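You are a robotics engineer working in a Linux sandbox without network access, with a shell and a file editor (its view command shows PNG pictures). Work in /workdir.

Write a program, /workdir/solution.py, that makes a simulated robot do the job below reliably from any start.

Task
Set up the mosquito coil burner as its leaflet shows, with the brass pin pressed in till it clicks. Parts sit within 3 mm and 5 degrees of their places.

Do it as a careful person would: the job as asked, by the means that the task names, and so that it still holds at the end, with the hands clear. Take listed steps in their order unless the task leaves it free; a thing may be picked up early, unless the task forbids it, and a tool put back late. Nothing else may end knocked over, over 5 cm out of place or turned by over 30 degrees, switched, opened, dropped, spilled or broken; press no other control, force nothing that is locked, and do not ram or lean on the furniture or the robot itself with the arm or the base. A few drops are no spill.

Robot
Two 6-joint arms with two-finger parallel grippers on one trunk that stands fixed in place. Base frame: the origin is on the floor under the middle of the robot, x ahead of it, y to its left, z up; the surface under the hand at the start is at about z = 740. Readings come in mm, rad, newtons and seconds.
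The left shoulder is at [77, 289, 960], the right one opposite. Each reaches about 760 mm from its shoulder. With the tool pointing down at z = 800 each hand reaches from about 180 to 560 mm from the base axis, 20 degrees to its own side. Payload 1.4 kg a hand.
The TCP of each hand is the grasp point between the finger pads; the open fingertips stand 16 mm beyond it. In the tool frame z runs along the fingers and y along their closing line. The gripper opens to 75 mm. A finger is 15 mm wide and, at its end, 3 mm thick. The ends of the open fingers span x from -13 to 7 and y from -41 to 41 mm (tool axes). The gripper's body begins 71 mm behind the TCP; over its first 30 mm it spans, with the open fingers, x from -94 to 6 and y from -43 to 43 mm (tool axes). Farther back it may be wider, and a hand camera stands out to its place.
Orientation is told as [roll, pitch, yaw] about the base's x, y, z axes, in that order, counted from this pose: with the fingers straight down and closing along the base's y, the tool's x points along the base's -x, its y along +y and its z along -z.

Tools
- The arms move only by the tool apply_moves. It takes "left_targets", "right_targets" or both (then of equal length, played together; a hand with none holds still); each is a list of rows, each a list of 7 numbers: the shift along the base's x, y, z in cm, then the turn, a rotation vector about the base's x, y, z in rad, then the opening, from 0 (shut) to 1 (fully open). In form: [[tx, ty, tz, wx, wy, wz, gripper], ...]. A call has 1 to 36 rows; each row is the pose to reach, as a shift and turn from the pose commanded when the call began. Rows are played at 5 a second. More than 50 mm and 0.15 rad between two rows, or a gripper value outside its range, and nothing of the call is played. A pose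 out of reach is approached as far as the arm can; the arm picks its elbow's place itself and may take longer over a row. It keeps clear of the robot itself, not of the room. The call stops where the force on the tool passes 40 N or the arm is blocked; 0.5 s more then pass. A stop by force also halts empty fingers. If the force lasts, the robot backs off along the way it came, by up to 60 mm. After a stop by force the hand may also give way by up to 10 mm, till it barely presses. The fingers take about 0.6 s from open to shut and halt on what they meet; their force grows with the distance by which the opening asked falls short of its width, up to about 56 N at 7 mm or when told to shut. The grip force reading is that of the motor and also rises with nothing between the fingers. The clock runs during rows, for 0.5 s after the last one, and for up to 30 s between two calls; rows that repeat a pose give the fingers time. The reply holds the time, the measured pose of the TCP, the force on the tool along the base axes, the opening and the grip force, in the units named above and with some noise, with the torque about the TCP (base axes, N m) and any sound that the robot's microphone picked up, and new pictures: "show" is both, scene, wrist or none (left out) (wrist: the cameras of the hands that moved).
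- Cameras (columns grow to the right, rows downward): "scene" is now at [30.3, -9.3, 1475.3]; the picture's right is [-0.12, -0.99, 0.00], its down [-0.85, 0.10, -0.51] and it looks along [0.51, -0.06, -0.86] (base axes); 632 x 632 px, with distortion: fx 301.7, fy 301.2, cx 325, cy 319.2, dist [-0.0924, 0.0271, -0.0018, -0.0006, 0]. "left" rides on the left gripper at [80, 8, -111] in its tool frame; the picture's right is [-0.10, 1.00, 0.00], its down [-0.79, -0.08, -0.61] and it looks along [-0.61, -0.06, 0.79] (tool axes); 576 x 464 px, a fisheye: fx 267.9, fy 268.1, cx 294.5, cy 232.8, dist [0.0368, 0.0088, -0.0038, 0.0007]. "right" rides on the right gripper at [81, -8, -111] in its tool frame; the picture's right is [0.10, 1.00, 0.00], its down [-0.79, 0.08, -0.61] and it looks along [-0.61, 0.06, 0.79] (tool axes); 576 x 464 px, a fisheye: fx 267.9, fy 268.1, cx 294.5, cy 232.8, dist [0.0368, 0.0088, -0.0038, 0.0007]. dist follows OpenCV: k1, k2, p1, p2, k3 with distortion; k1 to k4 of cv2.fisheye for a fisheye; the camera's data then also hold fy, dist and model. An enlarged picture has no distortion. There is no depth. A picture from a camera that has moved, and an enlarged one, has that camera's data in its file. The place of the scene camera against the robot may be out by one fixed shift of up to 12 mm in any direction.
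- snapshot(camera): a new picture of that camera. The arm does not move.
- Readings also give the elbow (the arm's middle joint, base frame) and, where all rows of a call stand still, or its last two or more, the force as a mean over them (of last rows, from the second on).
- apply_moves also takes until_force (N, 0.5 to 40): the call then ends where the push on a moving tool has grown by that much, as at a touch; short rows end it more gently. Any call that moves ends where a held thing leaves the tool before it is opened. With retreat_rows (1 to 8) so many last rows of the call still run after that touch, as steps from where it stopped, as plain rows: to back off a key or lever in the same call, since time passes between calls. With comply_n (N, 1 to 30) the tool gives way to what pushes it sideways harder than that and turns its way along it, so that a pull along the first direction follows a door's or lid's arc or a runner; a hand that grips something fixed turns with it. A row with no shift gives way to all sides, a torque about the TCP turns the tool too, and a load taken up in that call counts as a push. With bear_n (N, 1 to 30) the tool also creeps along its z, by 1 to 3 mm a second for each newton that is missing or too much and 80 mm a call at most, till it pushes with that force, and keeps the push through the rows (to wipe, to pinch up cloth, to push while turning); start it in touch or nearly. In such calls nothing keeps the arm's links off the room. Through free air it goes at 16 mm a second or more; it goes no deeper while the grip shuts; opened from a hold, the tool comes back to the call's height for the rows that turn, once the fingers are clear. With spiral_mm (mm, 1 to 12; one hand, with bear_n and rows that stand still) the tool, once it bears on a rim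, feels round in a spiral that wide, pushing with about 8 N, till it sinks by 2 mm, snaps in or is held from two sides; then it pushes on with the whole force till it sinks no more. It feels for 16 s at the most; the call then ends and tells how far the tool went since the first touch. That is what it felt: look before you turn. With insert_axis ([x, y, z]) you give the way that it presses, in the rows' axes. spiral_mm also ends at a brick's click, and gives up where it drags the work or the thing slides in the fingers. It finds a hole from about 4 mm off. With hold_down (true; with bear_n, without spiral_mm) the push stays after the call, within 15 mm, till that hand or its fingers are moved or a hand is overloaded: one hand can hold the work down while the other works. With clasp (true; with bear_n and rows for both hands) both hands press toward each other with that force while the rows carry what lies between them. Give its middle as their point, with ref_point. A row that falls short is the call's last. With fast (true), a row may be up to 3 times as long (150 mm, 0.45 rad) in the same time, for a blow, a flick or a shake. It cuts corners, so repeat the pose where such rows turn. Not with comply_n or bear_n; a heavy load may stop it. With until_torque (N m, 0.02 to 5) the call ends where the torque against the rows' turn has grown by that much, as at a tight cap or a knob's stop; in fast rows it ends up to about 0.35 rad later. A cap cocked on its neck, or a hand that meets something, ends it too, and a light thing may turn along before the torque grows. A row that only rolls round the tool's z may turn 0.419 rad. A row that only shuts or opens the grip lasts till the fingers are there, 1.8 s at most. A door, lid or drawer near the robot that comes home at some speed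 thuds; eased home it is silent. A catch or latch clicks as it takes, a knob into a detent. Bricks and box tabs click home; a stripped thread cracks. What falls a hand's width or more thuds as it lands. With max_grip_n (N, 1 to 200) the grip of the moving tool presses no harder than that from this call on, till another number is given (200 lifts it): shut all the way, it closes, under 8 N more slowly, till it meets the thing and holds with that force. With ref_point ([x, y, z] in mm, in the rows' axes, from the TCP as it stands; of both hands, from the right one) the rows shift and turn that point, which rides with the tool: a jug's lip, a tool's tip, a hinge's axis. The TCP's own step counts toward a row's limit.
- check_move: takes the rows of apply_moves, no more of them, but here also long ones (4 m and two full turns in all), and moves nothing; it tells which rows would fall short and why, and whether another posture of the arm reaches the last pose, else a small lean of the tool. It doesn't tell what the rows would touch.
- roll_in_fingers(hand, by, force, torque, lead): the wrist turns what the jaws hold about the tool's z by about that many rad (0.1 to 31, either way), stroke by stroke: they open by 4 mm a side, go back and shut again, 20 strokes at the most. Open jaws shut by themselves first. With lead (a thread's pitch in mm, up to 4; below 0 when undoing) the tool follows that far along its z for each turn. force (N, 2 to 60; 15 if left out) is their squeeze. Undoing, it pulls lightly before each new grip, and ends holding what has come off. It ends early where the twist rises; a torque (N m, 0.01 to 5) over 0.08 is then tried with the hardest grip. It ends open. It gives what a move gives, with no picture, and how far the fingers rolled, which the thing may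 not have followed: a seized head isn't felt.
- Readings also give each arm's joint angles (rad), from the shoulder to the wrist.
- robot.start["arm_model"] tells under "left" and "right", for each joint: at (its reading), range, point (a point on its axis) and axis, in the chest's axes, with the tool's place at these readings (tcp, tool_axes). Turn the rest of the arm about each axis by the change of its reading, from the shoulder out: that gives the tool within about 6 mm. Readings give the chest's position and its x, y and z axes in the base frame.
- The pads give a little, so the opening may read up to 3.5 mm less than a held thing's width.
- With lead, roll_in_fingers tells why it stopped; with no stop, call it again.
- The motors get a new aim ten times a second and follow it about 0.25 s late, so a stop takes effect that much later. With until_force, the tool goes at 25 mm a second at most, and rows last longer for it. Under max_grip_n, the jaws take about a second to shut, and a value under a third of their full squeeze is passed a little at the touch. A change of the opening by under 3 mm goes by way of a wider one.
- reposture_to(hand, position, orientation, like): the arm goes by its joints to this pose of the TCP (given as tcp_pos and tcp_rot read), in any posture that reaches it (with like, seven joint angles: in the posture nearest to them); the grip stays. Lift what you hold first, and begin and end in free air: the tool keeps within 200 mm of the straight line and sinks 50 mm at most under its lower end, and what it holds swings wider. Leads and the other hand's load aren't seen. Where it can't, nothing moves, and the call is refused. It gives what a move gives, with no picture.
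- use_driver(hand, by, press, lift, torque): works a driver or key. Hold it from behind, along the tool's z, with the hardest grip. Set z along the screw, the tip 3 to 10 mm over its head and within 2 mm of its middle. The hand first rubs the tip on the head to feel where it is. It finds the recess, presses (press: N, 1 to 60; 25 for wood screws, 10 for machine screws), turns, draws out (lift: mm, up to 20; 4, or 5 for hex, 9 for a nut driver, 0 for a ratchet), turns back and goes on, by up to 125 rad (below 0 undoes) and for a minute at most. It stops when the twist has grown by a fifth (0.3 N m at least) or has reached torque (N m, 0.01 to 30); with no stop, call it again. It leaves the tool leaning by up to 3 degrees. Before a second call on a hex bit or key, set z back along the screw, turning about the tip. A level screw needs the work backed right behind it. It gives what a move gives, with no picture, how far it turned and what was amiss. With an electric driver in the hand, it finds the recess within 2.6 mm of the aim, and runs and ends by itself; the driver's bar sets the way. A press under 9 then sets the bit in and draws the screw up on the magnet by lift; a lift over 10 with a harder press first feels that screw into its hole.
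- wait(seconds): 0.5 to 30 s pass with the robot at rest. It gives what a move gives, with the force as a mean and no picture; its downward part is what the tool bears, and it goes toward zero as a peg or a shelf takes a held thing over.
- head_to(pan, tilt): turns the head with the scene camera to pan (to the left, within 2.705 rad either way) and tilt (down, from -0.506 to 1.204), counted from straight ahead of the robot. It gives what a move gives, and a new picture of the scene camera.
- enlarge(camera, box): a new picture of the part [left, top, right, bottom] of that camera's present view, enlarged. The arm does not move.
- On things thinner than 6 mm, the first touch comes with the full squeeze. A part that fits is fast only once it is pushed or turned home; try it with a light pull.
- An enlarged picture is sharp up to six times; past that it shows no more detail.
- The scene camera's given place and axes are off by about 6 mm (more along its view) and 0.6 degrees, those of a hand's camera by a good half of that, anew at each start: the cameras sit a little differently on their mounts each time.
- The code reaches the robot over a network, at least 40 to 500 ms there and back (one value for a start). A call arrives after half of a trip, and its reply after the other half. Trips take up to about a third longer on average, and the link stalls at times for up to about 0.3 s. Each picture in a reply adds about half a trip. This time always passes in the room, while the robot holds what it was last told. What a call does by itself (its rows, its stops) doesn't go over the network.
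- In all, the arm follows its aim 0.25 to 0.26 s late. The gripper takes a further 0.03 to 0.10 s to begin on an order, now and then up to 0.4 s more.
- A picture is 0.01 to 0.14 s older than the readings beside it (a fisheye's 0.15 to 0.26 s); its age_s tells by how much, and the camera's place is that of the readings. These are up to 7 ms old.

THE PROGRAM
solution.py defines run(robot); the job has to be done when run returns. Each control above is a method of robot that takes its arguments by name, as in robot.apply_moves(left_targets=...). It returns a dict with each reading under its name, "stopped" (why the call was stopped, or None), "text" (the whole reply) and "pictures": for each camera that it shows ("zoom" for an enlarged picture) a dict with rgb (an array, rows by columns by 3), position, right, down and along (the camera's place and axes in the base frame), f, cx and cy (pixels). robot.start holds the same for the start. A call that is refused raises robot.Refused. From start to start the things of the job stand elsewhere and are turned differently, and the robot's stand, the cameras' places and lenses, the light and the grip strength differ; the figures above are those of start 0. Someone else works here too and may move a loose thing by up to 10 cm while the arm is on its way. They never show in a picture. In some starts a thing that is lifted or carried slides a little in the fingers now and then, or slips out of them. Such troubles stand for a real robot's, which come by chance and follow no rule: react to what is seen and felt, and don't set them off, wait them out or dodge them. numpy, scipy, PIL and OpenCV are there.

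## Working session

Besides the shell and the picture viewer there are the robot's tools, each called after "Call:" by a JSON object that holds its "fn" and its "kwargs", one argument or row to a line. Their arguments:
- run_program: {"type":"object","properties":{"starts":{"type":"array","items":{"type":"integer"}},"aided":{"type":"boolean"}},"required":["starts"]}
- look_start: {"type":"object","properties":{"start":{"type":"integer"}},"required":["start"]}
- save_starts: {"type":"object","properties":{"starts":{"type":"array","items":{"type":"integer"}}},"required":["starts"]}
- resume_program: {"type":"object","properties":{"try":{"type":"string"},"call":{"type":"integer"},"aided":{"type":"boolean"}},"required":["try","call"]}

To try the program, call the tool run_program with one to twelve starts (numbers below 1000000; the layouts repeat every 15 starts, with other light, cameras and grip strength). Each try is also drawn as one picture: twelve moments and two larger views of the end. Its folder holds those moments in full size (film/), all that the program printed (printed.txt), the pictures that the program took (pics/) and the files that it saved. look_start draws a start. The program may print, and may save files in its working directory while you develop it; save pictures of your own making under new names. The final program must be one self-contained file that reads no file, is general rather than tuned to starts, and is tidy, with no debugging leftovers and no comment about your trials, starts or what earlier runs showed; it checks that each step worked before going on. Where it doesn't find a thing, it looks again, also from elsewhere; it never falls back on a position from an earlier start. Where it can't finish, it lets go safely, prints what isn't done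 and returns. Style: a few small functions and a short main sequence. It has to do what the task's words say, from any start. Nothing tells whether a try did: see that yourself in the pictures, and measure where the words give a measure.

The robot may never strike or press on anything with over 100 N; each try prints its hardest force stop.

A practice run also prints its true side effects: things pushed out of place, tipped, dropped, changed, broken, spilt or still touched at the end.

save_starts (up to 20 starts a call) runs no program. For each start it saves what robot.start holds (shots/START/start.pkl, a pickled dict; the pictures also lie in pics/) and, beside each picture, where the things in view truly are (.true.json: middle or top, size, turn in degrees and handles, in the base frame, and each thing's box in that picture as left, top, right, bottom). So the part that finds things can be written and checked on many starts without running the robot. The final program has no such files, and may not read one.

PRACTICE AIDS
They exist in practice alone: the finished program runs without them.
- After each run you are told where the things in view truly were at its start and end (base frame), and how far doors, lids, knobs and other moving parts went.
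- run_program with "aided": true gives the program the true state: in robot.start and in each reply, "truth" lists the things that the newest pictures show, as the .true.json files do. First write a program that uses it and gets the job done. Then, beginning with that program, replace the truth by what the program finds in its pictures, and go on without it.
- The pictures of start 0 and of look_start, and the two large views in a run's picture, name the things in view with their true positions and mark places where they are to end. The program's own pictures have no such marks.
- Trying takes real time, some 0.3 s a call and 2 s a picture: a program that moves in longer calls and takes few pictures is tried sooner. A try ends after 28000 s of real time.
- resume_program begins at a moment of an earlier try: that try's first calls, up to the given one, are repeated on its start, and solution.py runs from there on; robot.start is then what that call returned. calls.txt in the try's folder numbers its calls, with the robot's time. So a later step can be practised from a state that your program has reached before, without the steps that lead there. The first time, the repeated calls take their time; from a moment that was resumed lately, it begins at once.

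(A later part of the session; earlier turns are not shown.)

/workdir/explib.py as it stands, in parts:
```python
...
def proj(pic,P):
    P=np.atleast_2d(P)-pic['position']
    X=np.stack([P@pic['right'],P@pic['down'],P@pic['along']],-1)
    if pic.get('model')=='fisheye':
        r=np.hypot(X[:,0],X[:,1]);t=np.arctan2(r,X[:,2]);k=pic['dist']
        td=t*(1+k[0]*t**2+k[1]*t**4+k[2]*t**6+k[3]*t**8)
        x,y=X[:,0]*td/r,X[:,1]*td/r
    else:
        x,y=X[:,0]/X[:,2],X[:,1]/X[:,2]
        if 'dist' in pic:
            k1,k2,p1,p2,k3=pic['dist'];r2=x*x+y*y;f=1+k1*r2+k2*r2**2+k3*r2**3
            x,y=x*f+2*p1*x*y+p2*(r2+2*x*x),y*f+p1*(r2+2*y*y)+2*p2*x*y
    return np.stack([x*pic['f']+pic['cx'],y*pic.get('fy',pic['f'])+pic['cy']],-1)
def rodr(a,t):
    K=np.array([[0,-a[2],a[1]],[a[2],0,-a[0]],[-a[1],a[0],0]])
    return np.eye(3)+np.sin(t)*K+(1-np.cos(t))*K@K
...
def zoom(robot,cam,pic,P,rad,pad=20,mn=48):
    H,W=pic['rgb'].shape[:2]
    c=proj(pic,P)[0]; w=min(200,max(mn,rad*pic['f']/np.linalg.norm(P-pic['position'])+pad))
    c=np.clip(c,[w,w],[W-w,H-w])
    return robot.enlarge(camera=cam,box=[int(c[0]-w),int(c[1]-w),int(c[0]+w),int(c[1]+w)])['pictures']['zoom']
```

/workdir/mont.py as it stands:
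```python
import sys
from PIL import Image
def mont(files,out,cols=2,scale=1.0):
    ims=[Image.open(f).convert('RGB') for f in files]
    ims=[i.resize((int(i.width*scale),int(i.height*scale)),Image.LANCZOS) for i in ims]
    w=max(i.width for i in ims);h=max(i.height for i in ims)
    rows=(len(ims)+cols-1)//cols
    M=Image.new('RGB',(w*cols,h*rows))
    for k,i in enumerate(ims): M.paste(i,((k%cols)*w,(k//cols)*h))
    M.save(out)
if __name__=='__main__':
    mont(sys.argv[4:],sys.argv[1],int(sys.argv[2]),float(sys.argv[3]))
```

```bash
cd /workdir; cat > fit0.py <<'E'
# measuring tool: joint fit of a profile over several pictures
import numpy as np, cv2, pickle
from explib import *
from scipy.ndimage import map_coordinates
def outline(prof,creases,eye,n=72):
    P=[];T=[];ID=[]
    for i in creases:
        r,z=prof[i]; m=int(np.clip(r*3,16,n*2)); a=np.arange(m)*2*np.pi/m
        P.append(np.c_[r*np.cos(a),r*np.sin(a),z+0*a]);T.append(np.c_[-np.sin(a),np.cos(a),0*a]);ID.append(np.c_[i+0*a,i+0*a,0*a,a])
    rho,az=np.hypot(*eye[:2]),np.arctan2(eye[1],eye[0])
    for i,((r0,z0),(r1,z1)) in enumerate(zip(prof[:-1],prof[1:])):
        dr,dz=r1-r0,z1-z0
        if dz<=0.01: continue
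        c=(r0+(eye[2]-z0)*dr/dz)/rho
        if abs(c)>=1: continue
        m=max(1,int(np.hypot(dr,dz)/1.5)); t=(np.arange(m)+.5)/m
        for a in (az+np.arccos(c),az-np.arccos(c)):
            P.append(np.c_[(r0+dr*t)*np.cos(a),(r0+dr*t)*np.sin(a),z0+dz*t]);T.append(np.tile(np.array([dr*np.cos(a),dr*np.sin(a),dz])/np.hypot(dr,dz),(m,1)));ID.append(np.c_[i+0*t,i+1+0*t,t,a+0*t])
    return np.vstack(P),np.vstack(T),np.vstack(ID)
def inside(prof,Q):
    from matplotlib.path import Path
    return Path(prof).contains_points(Q)
def hidden(prof,P,eye):
    m=np.zeros((1000,700),np.uint8); cv2.fillPoly(m,[np.round(np.array(prof)*10+[0,10]).astype(np.int32)],1)
    m=np.c_[m[:,::-1],m]; m=cv2.erode(m,np.ones((3,3),np.uint8))[:,700:]
    d=eye-P; d/=np.linalg.norm(d,axis=1)[:,None]
    Q=P[:,None]+d[:,None]*np.arange(.5,130,.5)[None,:,None]
    return m[np.clip((Q[...,2]*10+10).round().astype(int),0,999),np.clip((np.hypot(Q[...,0],Q[...,1])*10).round().astype(int),0,699)].any(1)
def prep(pic):
    I=cv2.GaussianBlur(np.log(pic['rgb'].astype(np.float32)+20),(0,0),1.0); return I
def edges(I,uv,nrm,L,sig):
    s=np.arange(-L,L+.01,.5); tg=nrm[:,::-1]*[1,-1]
    acc=0
    for o in (-2,0,2):
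        X=(uv[:,None]+nrm[:,None]*s[None,:,None]+tg[:,None]*o).astype(np.float32)
        acc=acc+cv2.remap(I,X[...,0],X[...,1],cv2.INTER_CUBIC,borderMode=cv2.BORDER_REPLICATE)/3
    g=np.linalg.norm(acc[:,2:]-acc[:,:-2],axis=2); s=s[1:-1]
    pk=(g[:,1:-1]>=g[:,2:])&(g[:,1:-1]>g[:,:-2])
    sc=pk*(g[:,1:-1]/(g[:,1:-1]+.06))**2*np.exp(-.5*(s[1:-1]/sig)**2)
    k=sc.argmax(1)+1; i=np.arange(len(k)); a,b,c=g[i,k-1],g[i,k],g[i,k+1]
    return s[k]+.25*(a-c)/np.minimum(a-2*b+c,-1e-9)*(sc.max(1)>0), sc.max(1)
def draw(pic,uv,good=None,k=1):
    im=cv2.resize(pic['rgb'],None,fx=k,fy=k,interpolation=cv2.INTER_CUBIC)
    for i,u in enumerate(uv): cv2.circle(im,tuple((((u+.5)*k-.5)*16).round().astype(int)),14,(255,0,255) if good is None or good[i] else (255,255,0),-1,cv2.LINE_AA,4)
    return im
def coarse(pic,I,prof,cre,p,R):
    eye=pic['position']; best=(-1,)
    J=cv2.GaussianBlur(I,(0,0),3); gx,gy=cv2.Sobel(J,-1,1,0)/8,cv2.Sobel(J,-1,0,1)/8
    for k in (.94,.97,1,1.03,1.06):
      for tl in (-.05,0,.05):
       for ro in (-.05,0,.05):
        p1=eye+(p-eye)*k; R1=rodr(pic['right'],tl)@rodr(pic['along'],ro)@R
        e=R1.T@(eye-p1); P,T,_=outline(prof,cre,e); v=~hidden(prof,P,e);P,T=P[v][::2],T[v][::2]
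        uv=proj(pic,P@R1.T+p1); t=proj(pic,(P+.1*T)@R1.T+p1)-uv; t/=np.linalg.norm(t,axis=1)[:,None]
        S=0; b=(np.arctan2(t[:,0],-t[:,1])/np.pi*8).round().astype(int)%8
        if best[0]<0 and not isinstance(gx,list):
            gx=[np.pad((lambda g:g/(g+.02))(np.linalg.norm(gx*np.cos(a)+gy*np.sin(a),axis=2)),400) for a in np.arange(8)*np.pi/8]
        for (u,w),bb in zip(np.clip(uv.round().astype(int),-200,770)+400,b): S=S+gx[bb][w-160:w+161:2,u-160:u+161:2]
        S=S/len(b); j=np.unravel_index(S.argmax(),S.shape)
        if S[j]>best[0]: best=(S[j],p1,R1,np.array(j[::-1])*2-160,uv.mean(0))
    _,p1,R1,d,c=best
    ray=lambda u:(lambda v:v/np.linalg.norm(v))(pic['right']*(u[0]-pic['cx'])+pic['down']*(u[1]-pic['cy'])+pic['along']*pic['f'])
    Q=Rot.from_rotvec(np.cross(ray(c),ray(c+d))).as_matrix()
    return eye+Q@(p1-eye),Q@R1
def joint(pics,poses,f,x,cre,free,sigs):
    Is=[prep(p) for p in pics]; names=list(free); out=None
    for sig in sigs:
        A=[];B=[];out=[]
        prof=np.array(f(**x),float)
        for k,(pic,I,(p,R)) in enumerate(zip(pics,Is,poses)):
            e=R.T@(pic['position']-p); P,T,ID=outline(prof,cre,e); v=~hidden(prof,P,e);P,T,ID=P[v],T[v],ID[v]
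            uv=proj(pic,P@R.T+p); t=proj(pic,(P+.1*T)@R.T+p)-uv; t/=np.linalg.norm(t,axis=1)[:,None]; n=t[:,::-1]*[1,-1]
            d,w=edges(I,uv,n,3*sig+2,sig); w=w*((uv>3)&(uv<pic['rgb'].shape[0]-3)).all(1)
            J=np.zeros((len(P),6*len(pics)+len(names))); W=P@R.T
            for a in range(3):
                u=np.eye(3)[a]
                J[:,6*k+a]=((proj(pic,W+p+u*.01)-uv)*n).sum(1)*100
                J[:,6*k+3+a]=((proj(pic,W+p+np.cross(u,W)*1e-4)-uv)*n).sum(1)*100
            for a,nm in enumerate(names):
                pr=np.array(f(**{**x,nm:x[nm]+.01}),float); i0,i1=ID[:,0].astype(int),ID[:,1].astype(int)
                rz=pr[i0]*(1-ID[:,2:3])+pr[i1]*ID[:,2:3]; P2=np.c_[rz[:,0]*np.cos(ID[:,3]),rz[:,0]*np.sin(ID[:,3]),rz[:,1]]
                J[:,6*len(pics)+a]=((proj(pic,P2@R.T+p)-uv)*n).sum(1)*100
            A.append(J*np.sqrt(w)[:,None]);B.append(d*np.sqrt(w)); out.append((uv,(w>.1)&(abs(d)<1.5),np.sqrt((w*d*d).sum()/w.sum())))
        A=np.vstack(A);B=np.concatenate(B); s=np.linalg.solve(A.T@A+np.eye(A.shape[1])*.5,A.T@B)
        poses=[(p+s[6*k:6*k+3],Rot.from_rotvec(s[6*k+3:6*k+6]/100).as_matrix()@R) for k,(p,R) in enumerate(poses)]
        x={**x,**{nm:x[nm]+s[6*len(pics)+a] for a,nm in enumerate(names)}}
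    return poses,x,out
def load():
    D={}
    for f,sel in (('runs/005_start4/data.pkl',range(14)),('runs/007_start12/data.pkl',range(8))):
        st,log,pics=pickle.load(open(f,'rb'))
        for i in sel:
            n,h,r,z=pics[i]; z=z['pictures']['zoom'] if 'pictures' in z else z
            t=[t for t in r['truth'] if t['name']==n]
            if t: D.setdefault(n,[]).append((z,np.array(t[0]['centre'][:2]+[t[0]['foot_top_z'][0]])))
    return D
def go(name,sel,f,x,cre,free,k=1):
    from PIL import Image
    D=load()[name]; D=[D[i] for i in sel]; pics=[d[0] for d in D]
    poses=[coarse(z,prep(z),np.array(f(**x),float),cre,p,np.eye(3)) for z,p in D]
    poses,x,out=joint(pics,poses,f,x,cre,[],[6,6,5,4,4])
    poses,x,out=joint(pics,poses,f,x,cre,free,[5,5,4,4,3,3,3,2,2,2,2,1.5,1.5,1.5,1,1,1])
    print(name,{k:round(float(v),2) for k,v in x.items()})
    for (p,R),d,o in zip(poses,D,out): print((p-d[1]).round(1),np.degrees(R[:2,2]).round(1),o[1].mean().round(2),o[2].round(2),np.linalg.norm(p-d[0]['position']).round(1),np.linalg.norm(d[1]-d[0]['position']).round(1))
    Image.fromarray(np.hstack([draw(p,o[0],o[1],k) for p,o in zip(pics,out)][-3:])).save(f'tmp/{name.split()[-1]}.png')
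E
cat > t1.py <<'E'
from fit0 import *
f=lambda rs,zb,rb,zt,rt,zc,rc0,rc,rp,zp,rtip,zz:[(0,0),(rs-.8,0),(rs,.8),(rs,zb),(rb,zb),(rb,zt-.8),(rt,zt),(rc0,zt),(rc,zc),(rp,zc),(rp,zp),(rtip,zz),(0,zz)]
go('coil pin',[1,2,3,4],f,dict(rs=4,zb=12,rb=12.7,zt=24,rt=11.9,zc=33,rc0=4,rc=6,rp=1.5,zp=39,rtip=.5,zz=43),[1,4,5,7,8,9,11],['rs','zb','rb','zt','zc','rc0','rc','rp','zp','rtip'])
f=lambda r0,z1,r2,z2,r3,zl,r4,zf,rp,zp,rh,r5:[(0,0),(r0,0),(63,z1),(63,z2),(r2,33),(r3,33),(r5,zl),(r4,zl),(r4,zf),(rp,zf),(rp,zp),(rh,zp),(rh,10),(0,10)]
go('burner dish',[0,1,2,3],f,dict(r0=58,z1=14,r2=61.5,z2=31.5,r3=57,r5=57,zl=23,r4=50,zf=6,rp=9,zp=31,rh=4.3),[1,3,4,5,6,7,9,10,11],['r0','z1','r2','z2','r3','r5','zl','r4','zf','rp','zp','rh'])
f=lambda zr,ri,zf,rh,rhi,r0:[(rhi,0),(r0,0),(47,zr),(ri,zr),(ri,zf),(rh,zf),(rh,20),(rhi,20)]
go('ash pan',[0,1],f,dict(zr=12,ri=45,zf=2,rh=15,rhi=11.5,r0=47),[1,2,3,4,5,6,7],['zr','ri','zf','rh','rhi','r0'])
E
time python3 t1.py; python3 mont.py tmp/a.png 1 0.9 tmp/pin.png tmp/dish.png tmp/pan.png
```

```text
coil pin {'rs': 3.8, 'zb': 12.31, 'rb': 12.89, 'zt': 23.95, 'rt': 11.9, 'zc': 32.07, 'rc0': 3.81, 'rc': 6.58, 'rp': 1.52, 'zp': 38.74, 'rtip': 0.46, 'zz': 43.0}
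[3.4 1.2 1.1] [-1.8  1.1] 0.81 0.64 189.2 188.4
[2.7 1.6 4.5] [-2.2  0.6] 0.87 0.5 169.0 169.9
[2.  2.5 6.6] [-2.5 -0.1] 0.93 0.51 159.6 160.8
[0.5 2.5 6.9] [-2.5 -0.7] 0.94 0.51 144.5 146.3
burner dish {'r0': 56.01, 'z1': 11.88, 'r2': 62.2, 'z2': 31.71, 'r3': 56.95, 'r5': 55.71, 'zl': 25.07, 'r4': 49.68, 'zf': 1.73, 'rp': 10.1, 'zp': 30.41, 'rh': 2.6}
[  1.7 -40.   -5.5] [-6.8  1.7] 0.61 0.72 309.2 291.9
[ -4.7 -18.8  -8.2] [ 9.5 -2.9] 0.39 0.88 178.5 168.1
[ -4.3 -23.8   7. ] [-3.2  3.9] 0.74 0.62 182.5 175.8
[ -5.  -21.3  14. ] [-3.8  3.1] 0.85 0.53 167.8 163.7
ash pan {'zr': 12.22, 'ri': 47.01, 'zf': 1.27, 'rh': 15.9, 'rhi': 11.36, 'r0': 46.54}
[ 5.7 -0.8  4.5] [-1.2 -1.7] 0.93 0.38 237.7 236.6
[6.3 2.9 4.3] [-1.1 -1.6] 0.89 0.37 160.8 159.3
real	0m11.111s
user	0m12.127s
sys	0m0.539s
```

View /workdir/tmp/a.png

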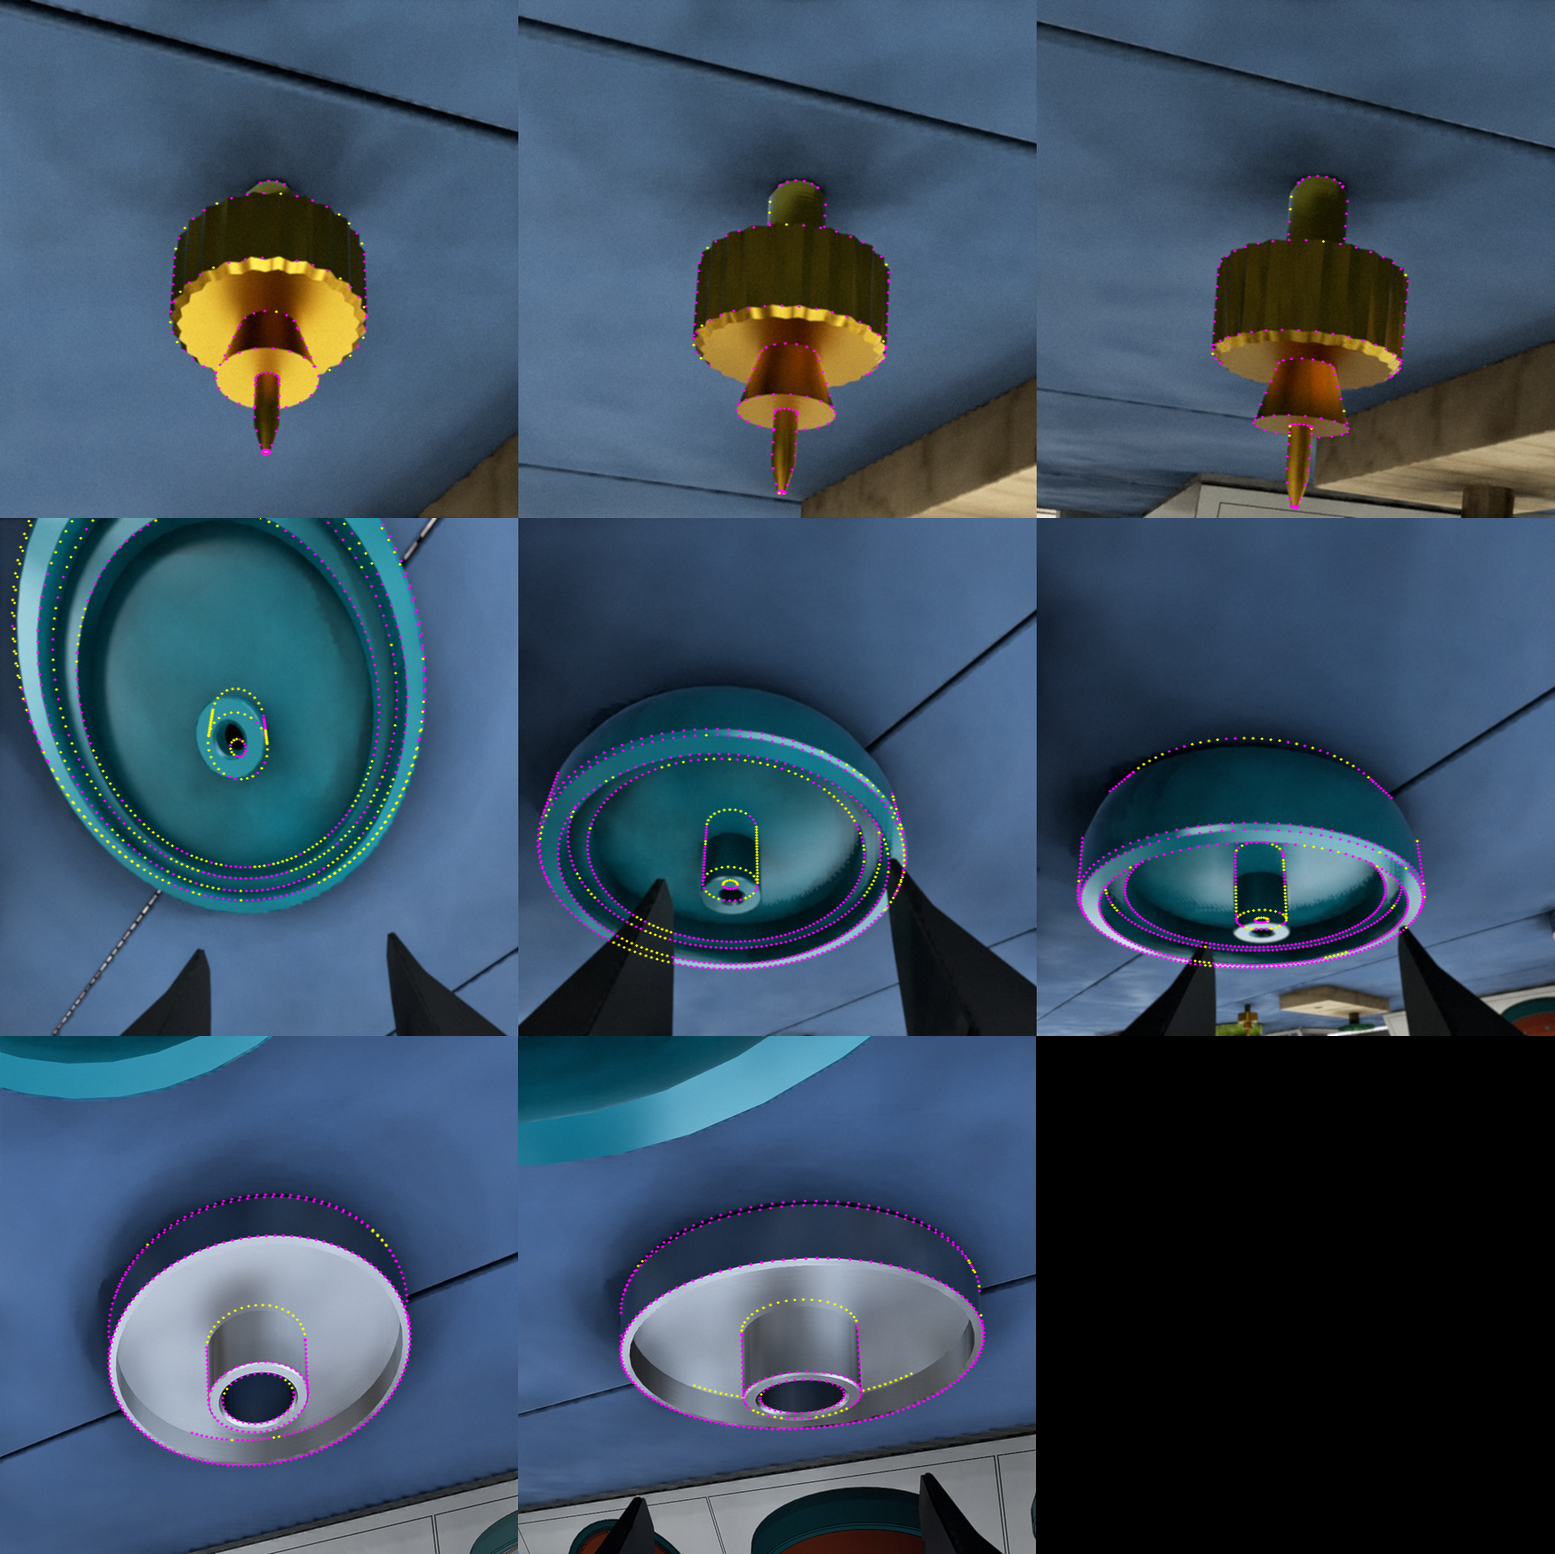

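```bash
cd /workdir; cat > t2.py <<'E'
from fit0 import *
from PIL import Image
import json
def lp(b):
    d=json.load(open(b+'.json')); d={k:(np.array(v) if isinstance(v,list) else v) for k,v in d.items()}; d['rgb']=np.array(Image.open(b+'.png').convert('RGB')); return d
D=load()
D['burner dish']=[D['burner dish'][i] for i in (0,2,3)]+[(lp('runs/001_start0/pics/005_zoom'),np.array([513,-100,740.])),(lp('runs/003_start0/pics/013_zoom'),np.array([513,-100,740.])),(lp('runs/003_start0/pics/017_zoom'),np.array([513,-100,740.]))]
D['ash pan']=D['ash pan'][:2]+[(lp('runs/001_start0/pics/007_zoom'),np.array([363,117,740.]))]
pickle.dump(D,open('tmp/D.pkl','wb'))
ims=[]
for (z,p) in [D['burner dish'][i] for i in (1,3,5)]:
    c=z['rgb']; ims.append(cv2.resize(c,(576,576)))
g=lambda im:(255*(im/255.)**.7).astype(np.uint8)
a=cv2.resize(g(D['burner dish'][4][0]['rgb'][40:400,80:440]),None,fx=2.2,fy=2.2,interpolation=cv2.INTER_CUBIC)
b=cv2.resize(g(D['burner dish'][2][0]['rgb'][216:576,60:420]),None,fx=2.2,fy=2.2,interpolation=cv2.INTER_CUBIC)
Image.fromarray(np.hstack([a,b])).save('tmp/a.png')
E
python3 t2.py
```

```text
(no output)
```

View /workdir/tmp/a.png

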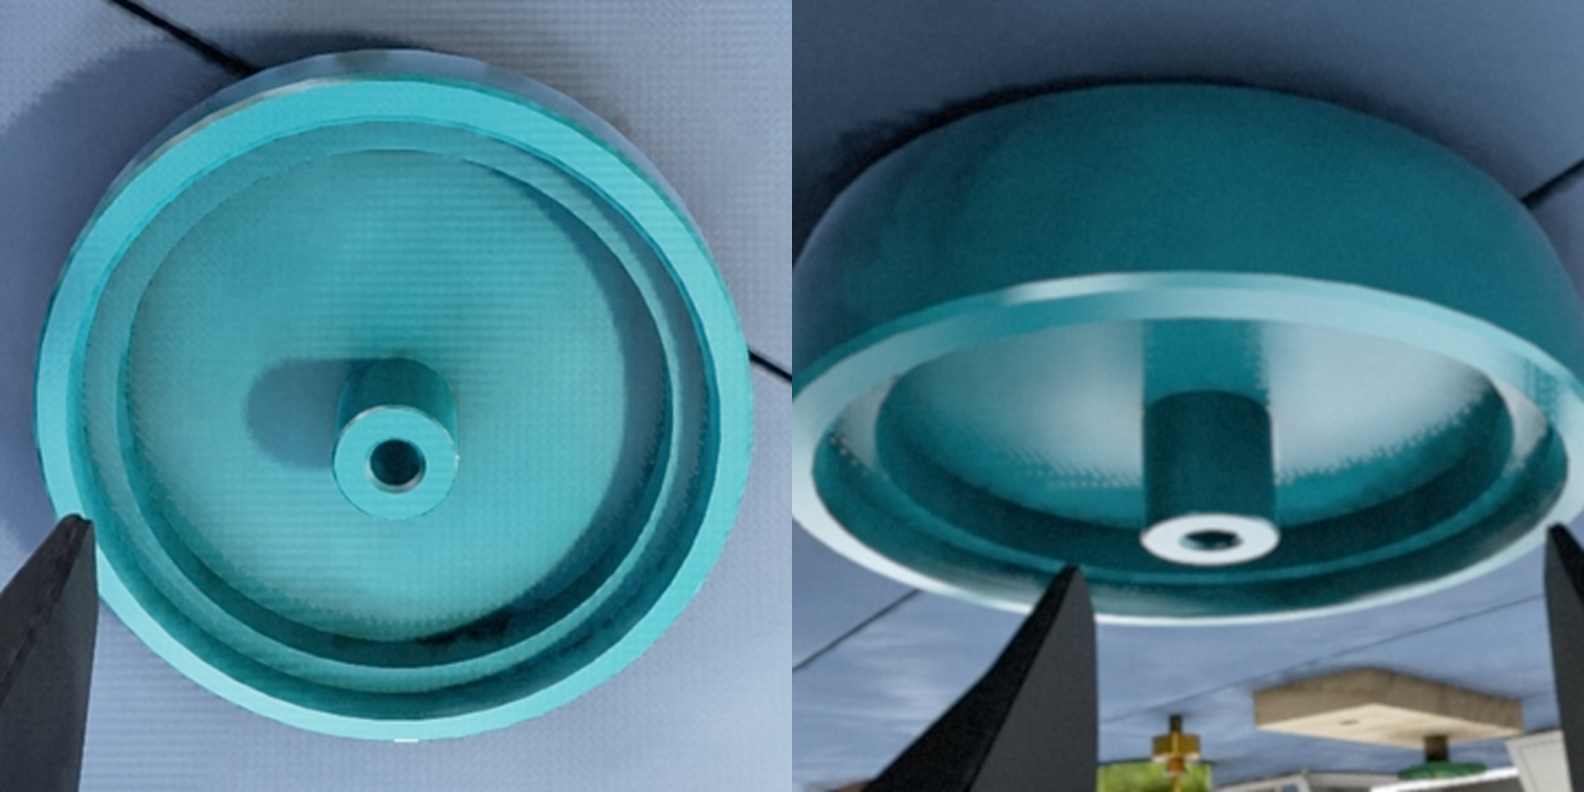

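```bash
cd /workdir; cat > t1.py <<'E'
import fit0
from fit0 import *
fit0.load=lambda:pickle.load(open('tmp/D.pkl','rb'))
f=lambda r0,z1,r2,z2,zr,r3,zl,r4,zf,rp,rh:[(0,0),(r0,0),(63,z1),(63,z2),(r2,zr),(r3,zr),(r3,zl),(r4,zl),(r4,zf),(rp,zf),(rp,33),(rh,33),(rh,10),(0,10)]
go('burner dish',[0,3,5,4,1,2],f,dict(r0=58,z1=12,r2=61.5,z2=26.5,zr=28,r3=56,zl=19,r4=50,zf=8,rp=10.3,rh=4.4),[1,3,4,5,6,7,8,9,10,11],['r0','z1','r2','z2','zr','r3','zl','r4','zf','rp','rh'])
f=lambda zr,ri,zf,rh,rhi,r0:[(rhi,0),(r0,0),(47,zr),(ri,zr),(ri,zf),(rh,zf),(rh,20),(rhi,20)]
go('ash pan',[0,1,2],f,dict(zr=11,ri=44.6,zf=2.5,rh=15,rhi=12,r0=46.5),[1,2,3,4,5,6,7],['zr','zf','rh','rhi','r0'])
f=lambda r1,r2,r3,r4,r5,zk,rk0,rk,zk2,rt:[(0,0),(55,0),(r1,16),(r2,30),(r3,42),(r4,52),(r5,58),(rk0,zk),(rk,zk2),(rt,80),(0,80)]
go('burner cover',[0,1,2,3,4],f,dict(r1=55,r2=52,r3=46,r4=35,r5=22,zk=62,rk0=8.5,rk=9.5,zk2=77,rt=7),[1,7,8,9],['r1','r2','r3','r4','r5','zk','rk0','rk','zk2','rt'])
E
time python3 t1.py; python3 mont.py tmp/a.png 1 0.9 tmp/dish.png tmp/pan.png tmp/cover.png
```

```text
burner dish {'r0': 56.5, 'z1': 6.77, 'r2': 63.03, 'z2': 29.11, 'zr': 29.23, 'r3': 56.91, 'zl': 21.06, 'r4': 50.17, 'zf': 11.34, 'rp': 10.81, 'rh': 4.77}
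[ -1.3 -39.9  -4.9] [-1.   1.3] 0.51 0.75 307.6 291.9
[ 9.8 -9.3 12.2] [ 2.5 -0.5] 0.68 0.74 880.6 884.2
[  4.1   5.6 -10.8] [0.5 2. ] 0.6 0.71 230.7 218.3
[ 5.8  4.8 -8. ] [-2.2  0.7] 0.89 0.66 299.6 289.3
[ -4.4 -23.4  10.3] [-3.3  4.3] 0.75 0.57 180.1 175.8
[ -4.5 -21.8  17. ] [-4.2  3.8] 0.85 0.57 167.1 163.7
ash pan {'zr': 12.24, 'ri': 44.6, 'zf': 3.46, 'rh': 15.94, 'rhi': 11.46, 'r0': 46.49}
[ 5.2 -0.6  4.9] [-1.  -1.7] 0.89 0.47 237.0 236.6
[6.  3.  4.4] [-1.  -1.7] 0.87 0.53 160.5 159.3
[ 9.5 -7.5 20.2] [-0.5 -0. ] 0.81 0.51 801.6 816.9Traceback (most recent call last):
  File "/workdir/t1.py", line 7, in <module>
    go('ash pan',[0,1,2],f,dict(zr=11,ri=44.6,zf=2.5,rh=15,rhi=12,r0=46.5),[1,2,3,4,5,6,7],['zr','zf','rh','rhi','r0'])
    ~~^^^^^^^^^^^^^^^^^^^^^^^^^^^^^^^^^^^^^^^^^^^^^^^^^^^^^^^^^^^^^^^^^^^^^^^^^^^^^^^^^^^^^^^^^^^^^^^^^^^^^^^^^^^^^^^^^
  File "/workdir/fit0.py", line 105, in go
    Image.fromarray(np.hstack([draw(p,o[0],o[1],k) for p,o in zip(pics,out)][-3:])).save(f'tmp/{name.split()[-1]}.png')
                    ~~~~~~~~~^^^^^^^^^^^^^^^^^^^^^^^^^^^^^^^^^^^^^^^^^^^^^^^^^^^^^
    return _nx.concatenate(arrs, 1, dtype=dtype, casting=casting)
           ~~~~~~~~~~~~~~~^^^^^^^^^^^^^^^^^^^^^^^^^^^^^^^^^^^^^^^
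ValueError: all the input array dimensions except for the concatenation axis must match exactly, but along dimension 0, the array at index 0 has size 576 and the array at index 2 has size 632

real	0m13.087s
user	0m13.326s
sys	0m0.340s
Traceback (most recent call last):
  File "/workdir/mont.py", line 12, in <module>
    mont(sys.argv[4:],sys.argv[1],int(sys.argv[2]),float(sys.argv[3]))
    ~~~~^^^^^^^^^^^^^^^^^^^^^^^^^^^^^^^^^^^^^^^^^^^^^^^^^^^^^^^^^^^^^^
  File "/workdir/mont.py", line 4, in mont
    ims=[Image.open(f).convert('RGB') for f in files]
         ~~~~~~~~~~^^^
FileNotFoundError: [Errno 2] No such file or directory: 'tmp/cover.png'
```

View /workdir/tmp/a.png

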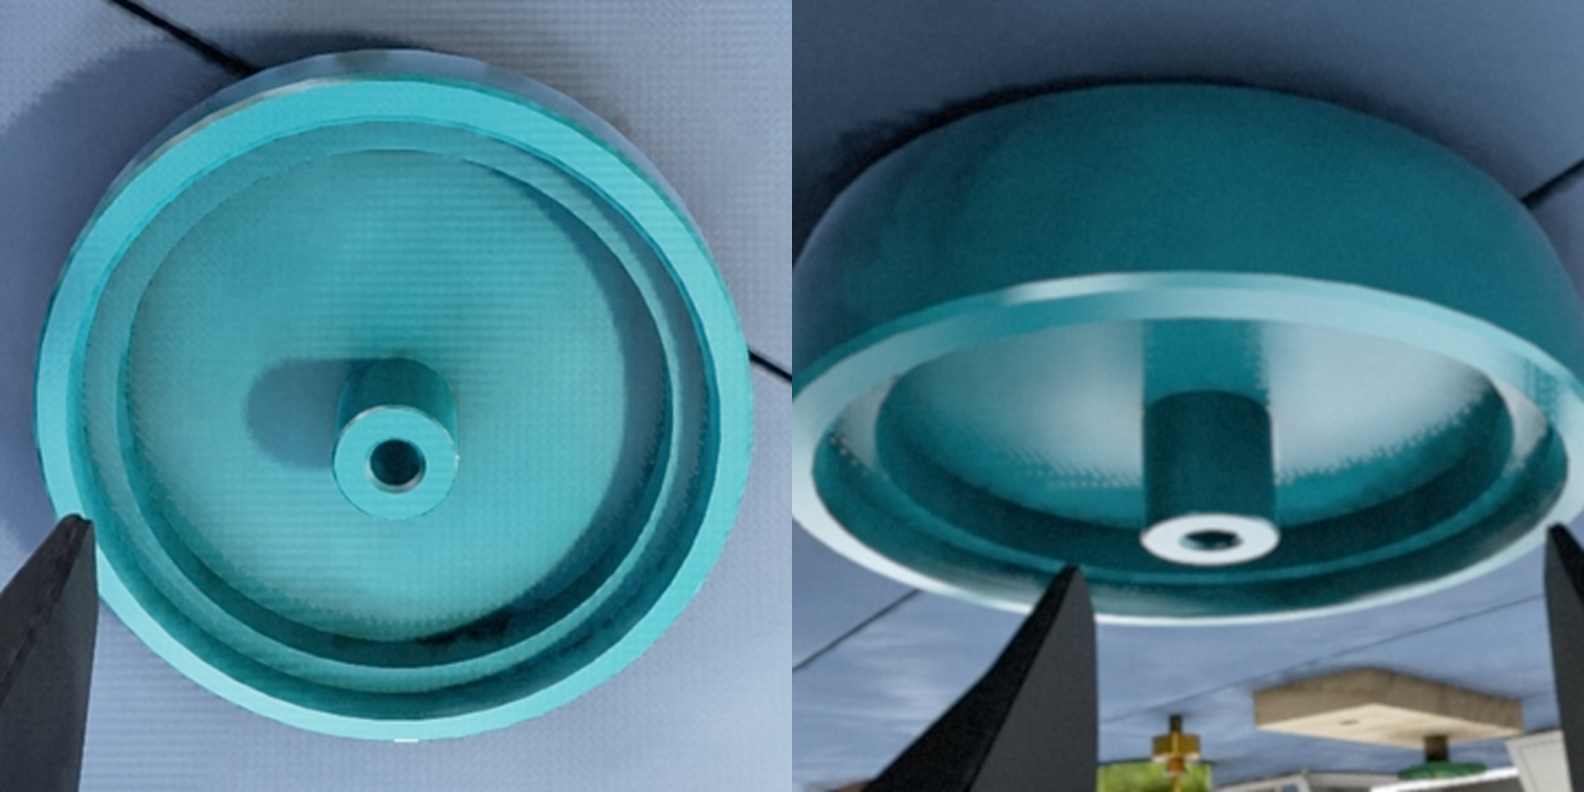

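```bash
cd /workdir; sed -i 's|np.hstack(\[draw(p,o\[0\],o\[1\],k) for|np.hstack([draw(p,o[0],o[1],k)[:576,:576] for|' fit0.py; cat > t1.py <<'E'
import fit0
from fit0 import *
from PIL import Image
fit0.load=lambda:pickle.load(open('tmp/D.pkl','rb'))
def hough(name,sel,f,x,cre,free,rmax,zmax):
    D=fit0.load()[name]; D=[D[i] for i in sel]; pics=[d[0] for d in D]
    poses=[coarse(z,prep(z),np.array(f(**x),float),cre,p,np.eye(3)) for z,p in D]
    poses,x,out=joint(pics,poses,f,x,cre,[],[4,4,3,3,2])
    poses,x,out=joint(pics,poses,f,x,cre,free,[3,3,2,2,2,2,1.5,1.5,1.5,1,1,1])
    print(name,{k:round(float(v),2) for k,v in x.items()})
    for (p,R),d,o in zip(poses,D,out): print((p-d[1]).round(1),np.degrees(R[:2,2]).round(1),o[1].mean().round(2),o[2].round(2),np.linalg.norm(p-d[0]['position']).round(1),np.linalg.norm(d[1]-d[0]['position']).round(1))
    r,z=np.meshgrid(np.arange(0.1,rmax,.1),np.arange(zmax,-2,-.1)); H=0
    for pic,(p,R) in zip(pics,poses):
        I=prep(pic);gx,gy=cv2.Sobel(I,-1,1,0)/8,cv2.Sobel(I,-1,0,1)/8
        for a in np.arange(60)*np.pi/30:
            P=np.stack([r*np.cos(a),r*np.sin(a),z],-1).reshape(-1,3)@R.T+p
            uv=proj(pic,P);t=proj(pic,P+R@[-np.sin(a)*.01,np.cos(a)*.01,0])-uv;t/=np.linalg.norm(t,axis=1)[:,None]
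            uv=uv.reshape(*r.shape,2).astype(np.float32);t=t.reshape(*r.shape,2)
            g=np.linalg.norm(cv2.remap(gx,uv,None,1)*t[...,1:]-cv2.remap(gy,uv,None,1)*t[...,:1],axis=2)
            H=H+g/(g+.1)
    H=cv2.applyColorMap((H/H.max()*255).astype(np.uint8),cv2.COLORMAP_INFERNO)[...,::-1]
    H=cv2.resize(H,None,fx=2,fy=2)
    for v in range(0,int(rmax),5): cv2.line(H,(v*20-2,0),(v*20-2,2000),(0,90,90));cv2.putText(H,str(v),(v*20,12),0,.5,(0,255,0))
    for v in range(0,int(zmax),5): cv2.line(H,(0,int(zmax-v)*20),(2000,int(zmax-v)*20),(0,90,90));cv2.putText(H,str(v),(0,int(zmax-v)*20),0,.5,(0,255,0))
    Image.fromarray(H).save(f'tmp/{name.split()[-1]}.png')
f=lambda zr,zl,r4,zf,rp,rh:[(0,0),(56,0),(63,12),(63,zr-1.5),(61.5,zr),(56,zr),(56,zl),(r4,zl),(r4,zf),(rp,zf),(rp,33),(rh,33),(rh,10),(0,10)]
hough('burner dish',[3,5,4,1,2],f,dict(zr=29.5,zl=21,r4=49.3,zf=11.5,rp=10.6,rh=4.6),[5,7,9,10,11],['zr','zl','r4','zf','rp','rh'],67,36)
f=lambda zr,ri,zf,rh,rhi,r0:[(rhi,0),(r0,0),(47,zr),(ri,zr),(ri,zf),(rh,zf),(rh,20),(rhi,20)]
hough('ash pan',[0,1,2],f,dict(zr=12,ri=44.6,zf=3,rh=15.9,rhi=11.5,r0=46.5),[2,5,6,7],['zr','zf','rh','rhi'],52,24)
f=lambda r1,r2,r3,r4,r5,zk,rk0,rk,zk2,rt:[(0,0),(55,0),(r1,16),(r2,30),(r3,42),(r4,52),(r5,58),(rk0,zk),(rk,zk2),(rt,80),(0,80)]
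go('burner cover',[0,1,2,3,4],f,dict(r1=55,r2=52,r3=46,r4=35,r5=22,zk=62,rk0=8.5,rk=9.5,zk2=77,rt=7),[1,7,8,9],['r1','r2','r3','r4','r5','zk','rk0','rk','zk2','rt'])
Image.fromarray(np.vstack([np.pad(a,((0,0),(0,1728-a.shape[1]),(0,0))) for a in [np.array(Image.open(f'tmp/{n}.png')) for n in ('dish','pan','cover')]])).save('tmp/a.png')
E
time python3 t1.py
```

```text
burner dish {'zr': 30.16, 'zl': 22.45, 'r4': 48.92, 'zf': 12.59, 'rp': 10.66, 'rh': 4.31}
[-1.4 -7.  33.3] [-0.5  0.1] 0.92 0.34 856.7 884.2
[ 1.3  4.8 -3.3] [-2.  -0.1] 0.81 0.45 222.9 218.3
[ 2.8  3.1 -2.3] [-1.8  0.1] 0.92 0.34 293.0 289.3
[ -6.  -21.3  11.4] [-2.9  3.9] 0.79 0.54 177.4 175.8
[ -6.6 -19.1  17.4] [-3.8  3. ] 0.86 0.49 163.8 163.7
ash pan {'zr': 12.21, 'ri': 44.6, 'zf': 3.21, 'rh': 15.89, 'rhi': 11.49, 'r0': 46.5}
[ 5.6 -0.7  4.5] [-1.1 -1.7] 0.94 0.41 237.6 236.6
[6.2 2.9 4.3] [-1.1 -1.6] 0.93 0.45 160.8 159.3
[11.2 -7.8 14.9] [0.5 2.5] 0.63 0.69 807.0 816.9
burner cover {'r1': 55.37, 'r2': 54.91, 'r3': 50.42, 'r4': 39.33, 'r5': 22.87, 'zk': 58.98, 'rk0': 10.23, 'rk': 11.66, 'zk2': 76.84, 'rt': 8.06}
[  0.7 -11.9   0.7] [0.7 2. ] 0.91 0.41 331.7 331.0
[ 0.3 -4.9  0.4] [ 7.7 -1.4] 0.57 0.68 251.6 251.4
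[ 4.  -2.2  1.9] [ 0.2 -0.2] 0.95 0.45 230.3 228.8
[3.7 1.5 2.1] [ 0.4 -2.2] 0.92 0.47 210.9 209.5
[3.5 3.3 2.9] [ 0.3 -3. ] 0.93 0.51 198.1 197.1
real	0m20.012s
user	0m30.604s
sys	0m0.525s
```

View /workdir/tmp/a.png

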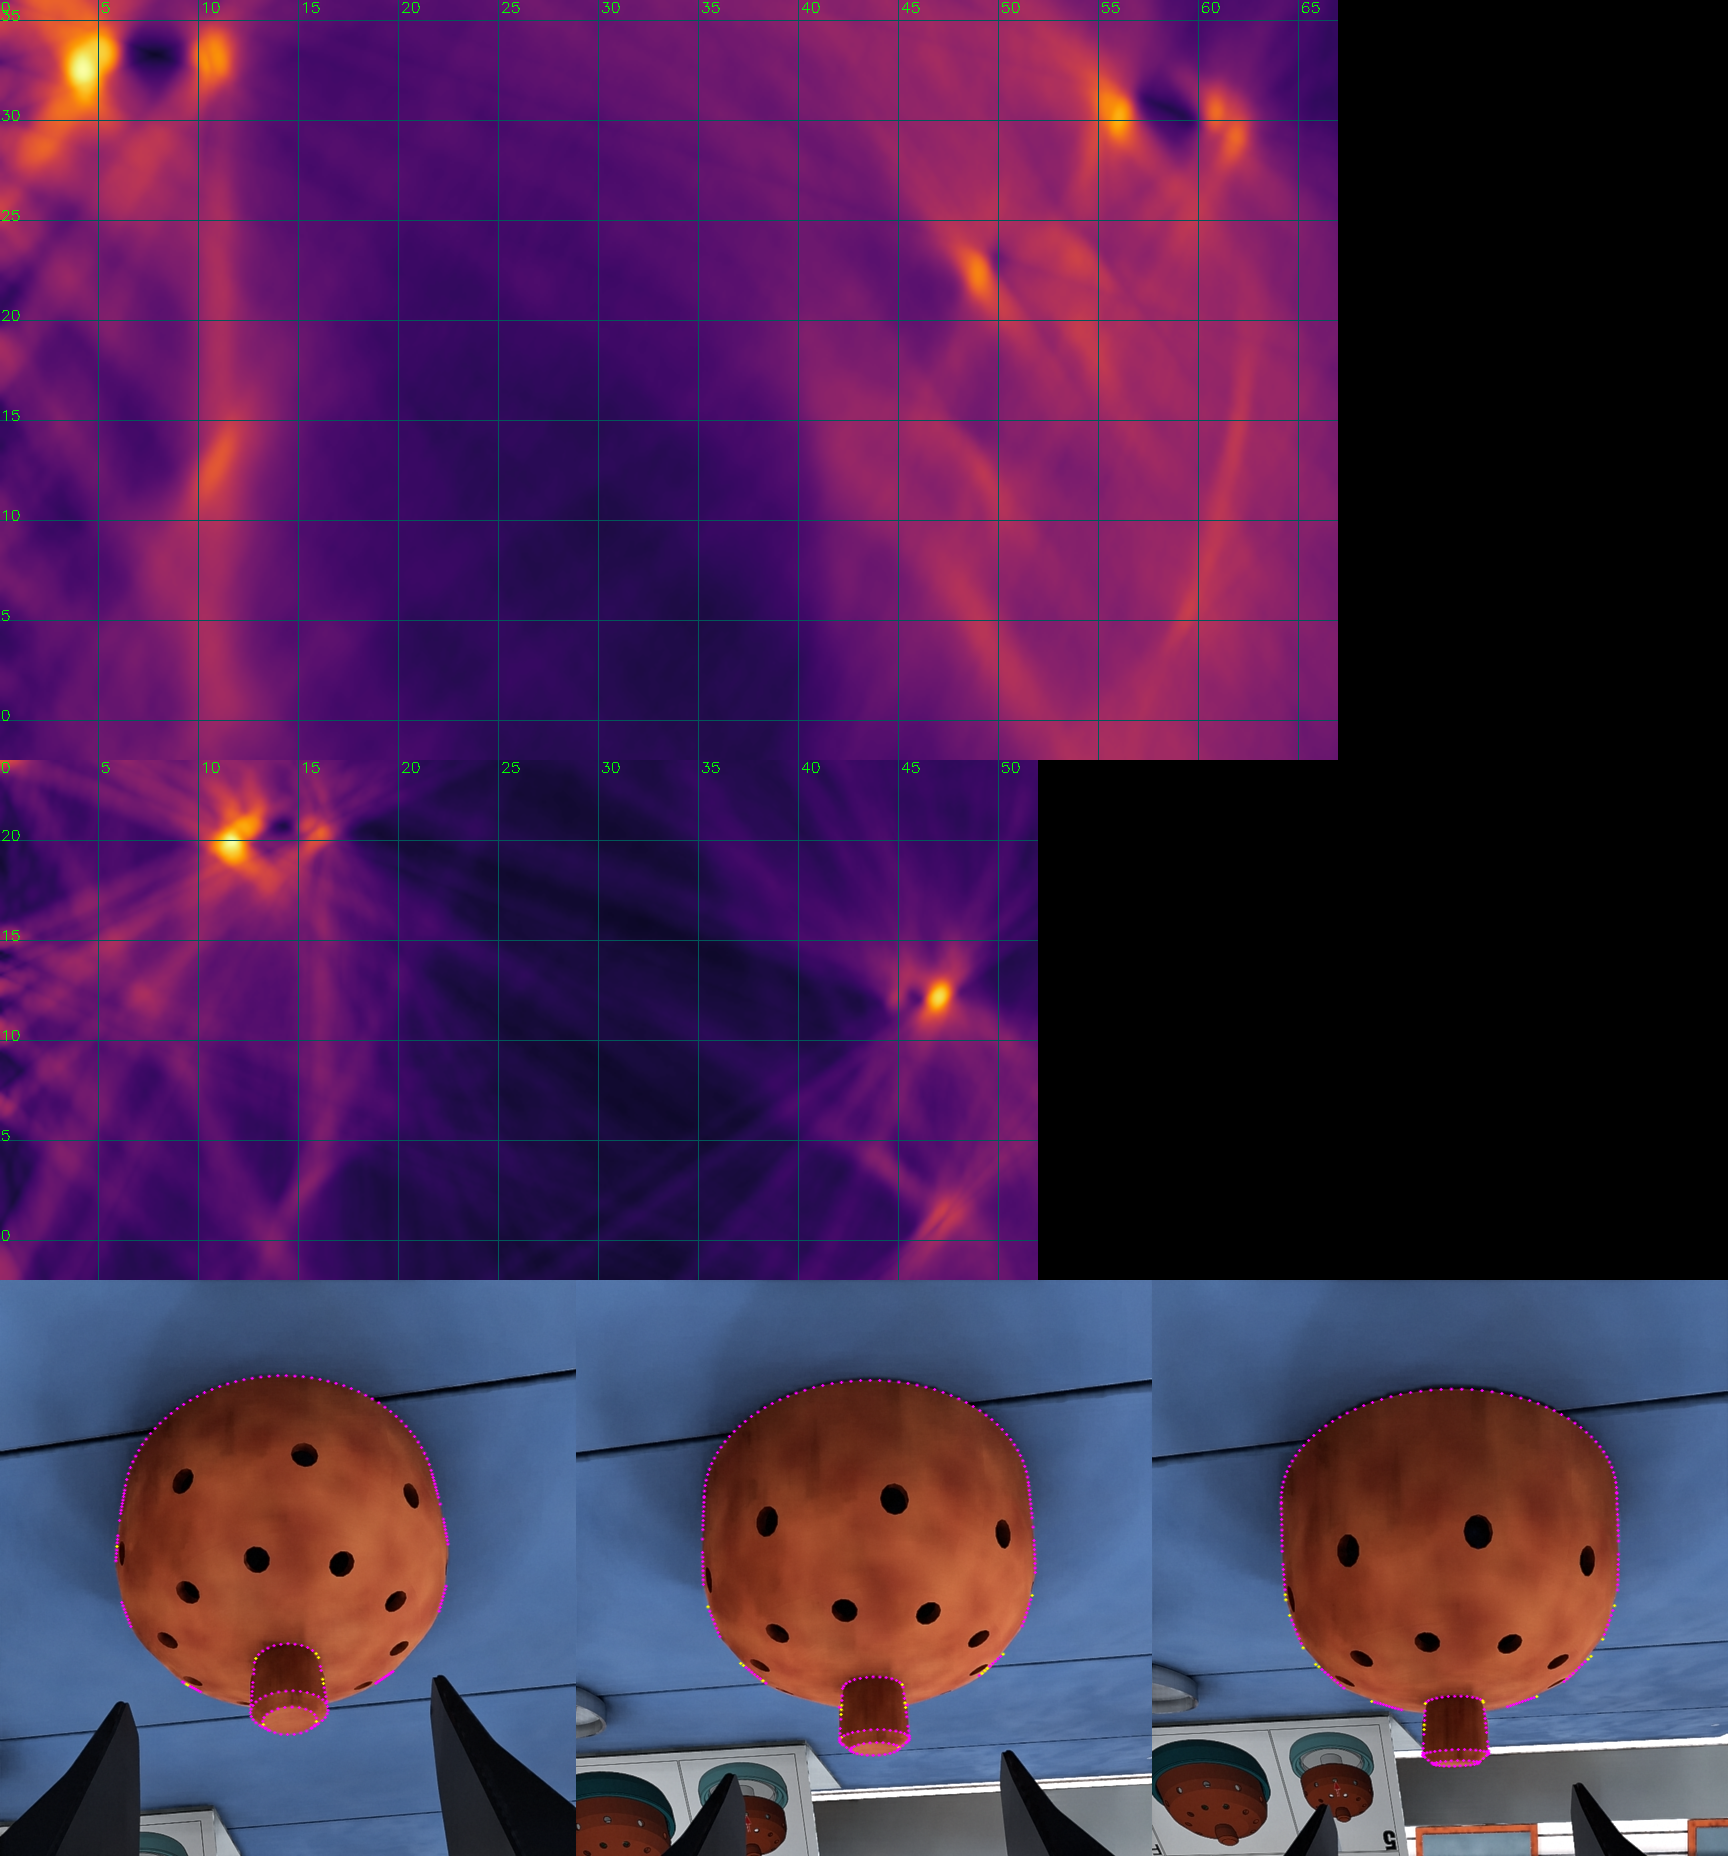

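```bash
cd /workdir; cat > t3.py <<'E'
from fit0 import *
from PIL import Image
import json
def lp(b):
    d=json.load(open(b+'.json')); d={k:(np.array(v) if isinstance(v,list) else v) for k,v in d.items()}; d['rgb']=np.array(Image.open(b+'.png').convert('RGB')); return d
out=[]
for z,p in [(lp('runs/003_start0/pics/064_zoom'),[512,-266,781]),(lp('runs/001_start0/pics/006_zoom'),[512,-266,781])]:
    x,y=np.meshgrid(np.arange(-40,40,.1),np.arange(40,-40,-.1))
    uv=proj(z,np.stack([x,y,0*x],-1).reshape(-1,3)+p).reshape(800,800,2).astype(np.float32)
    im=cv2.remap(z['rgb'],uv,None,cv2.INTER_CUBIC)
    for v in range(0,800,100): cv2.line(im,(v,0),(v,800),(255,0,255));cv2.line(im,(0,v),(800,v),(255,0,255))
    out.append(im)
Image.fromarray(np.hstack(out)).save('tmp/a.png')
E
python3 t3.py
```

```text
(no output)
```

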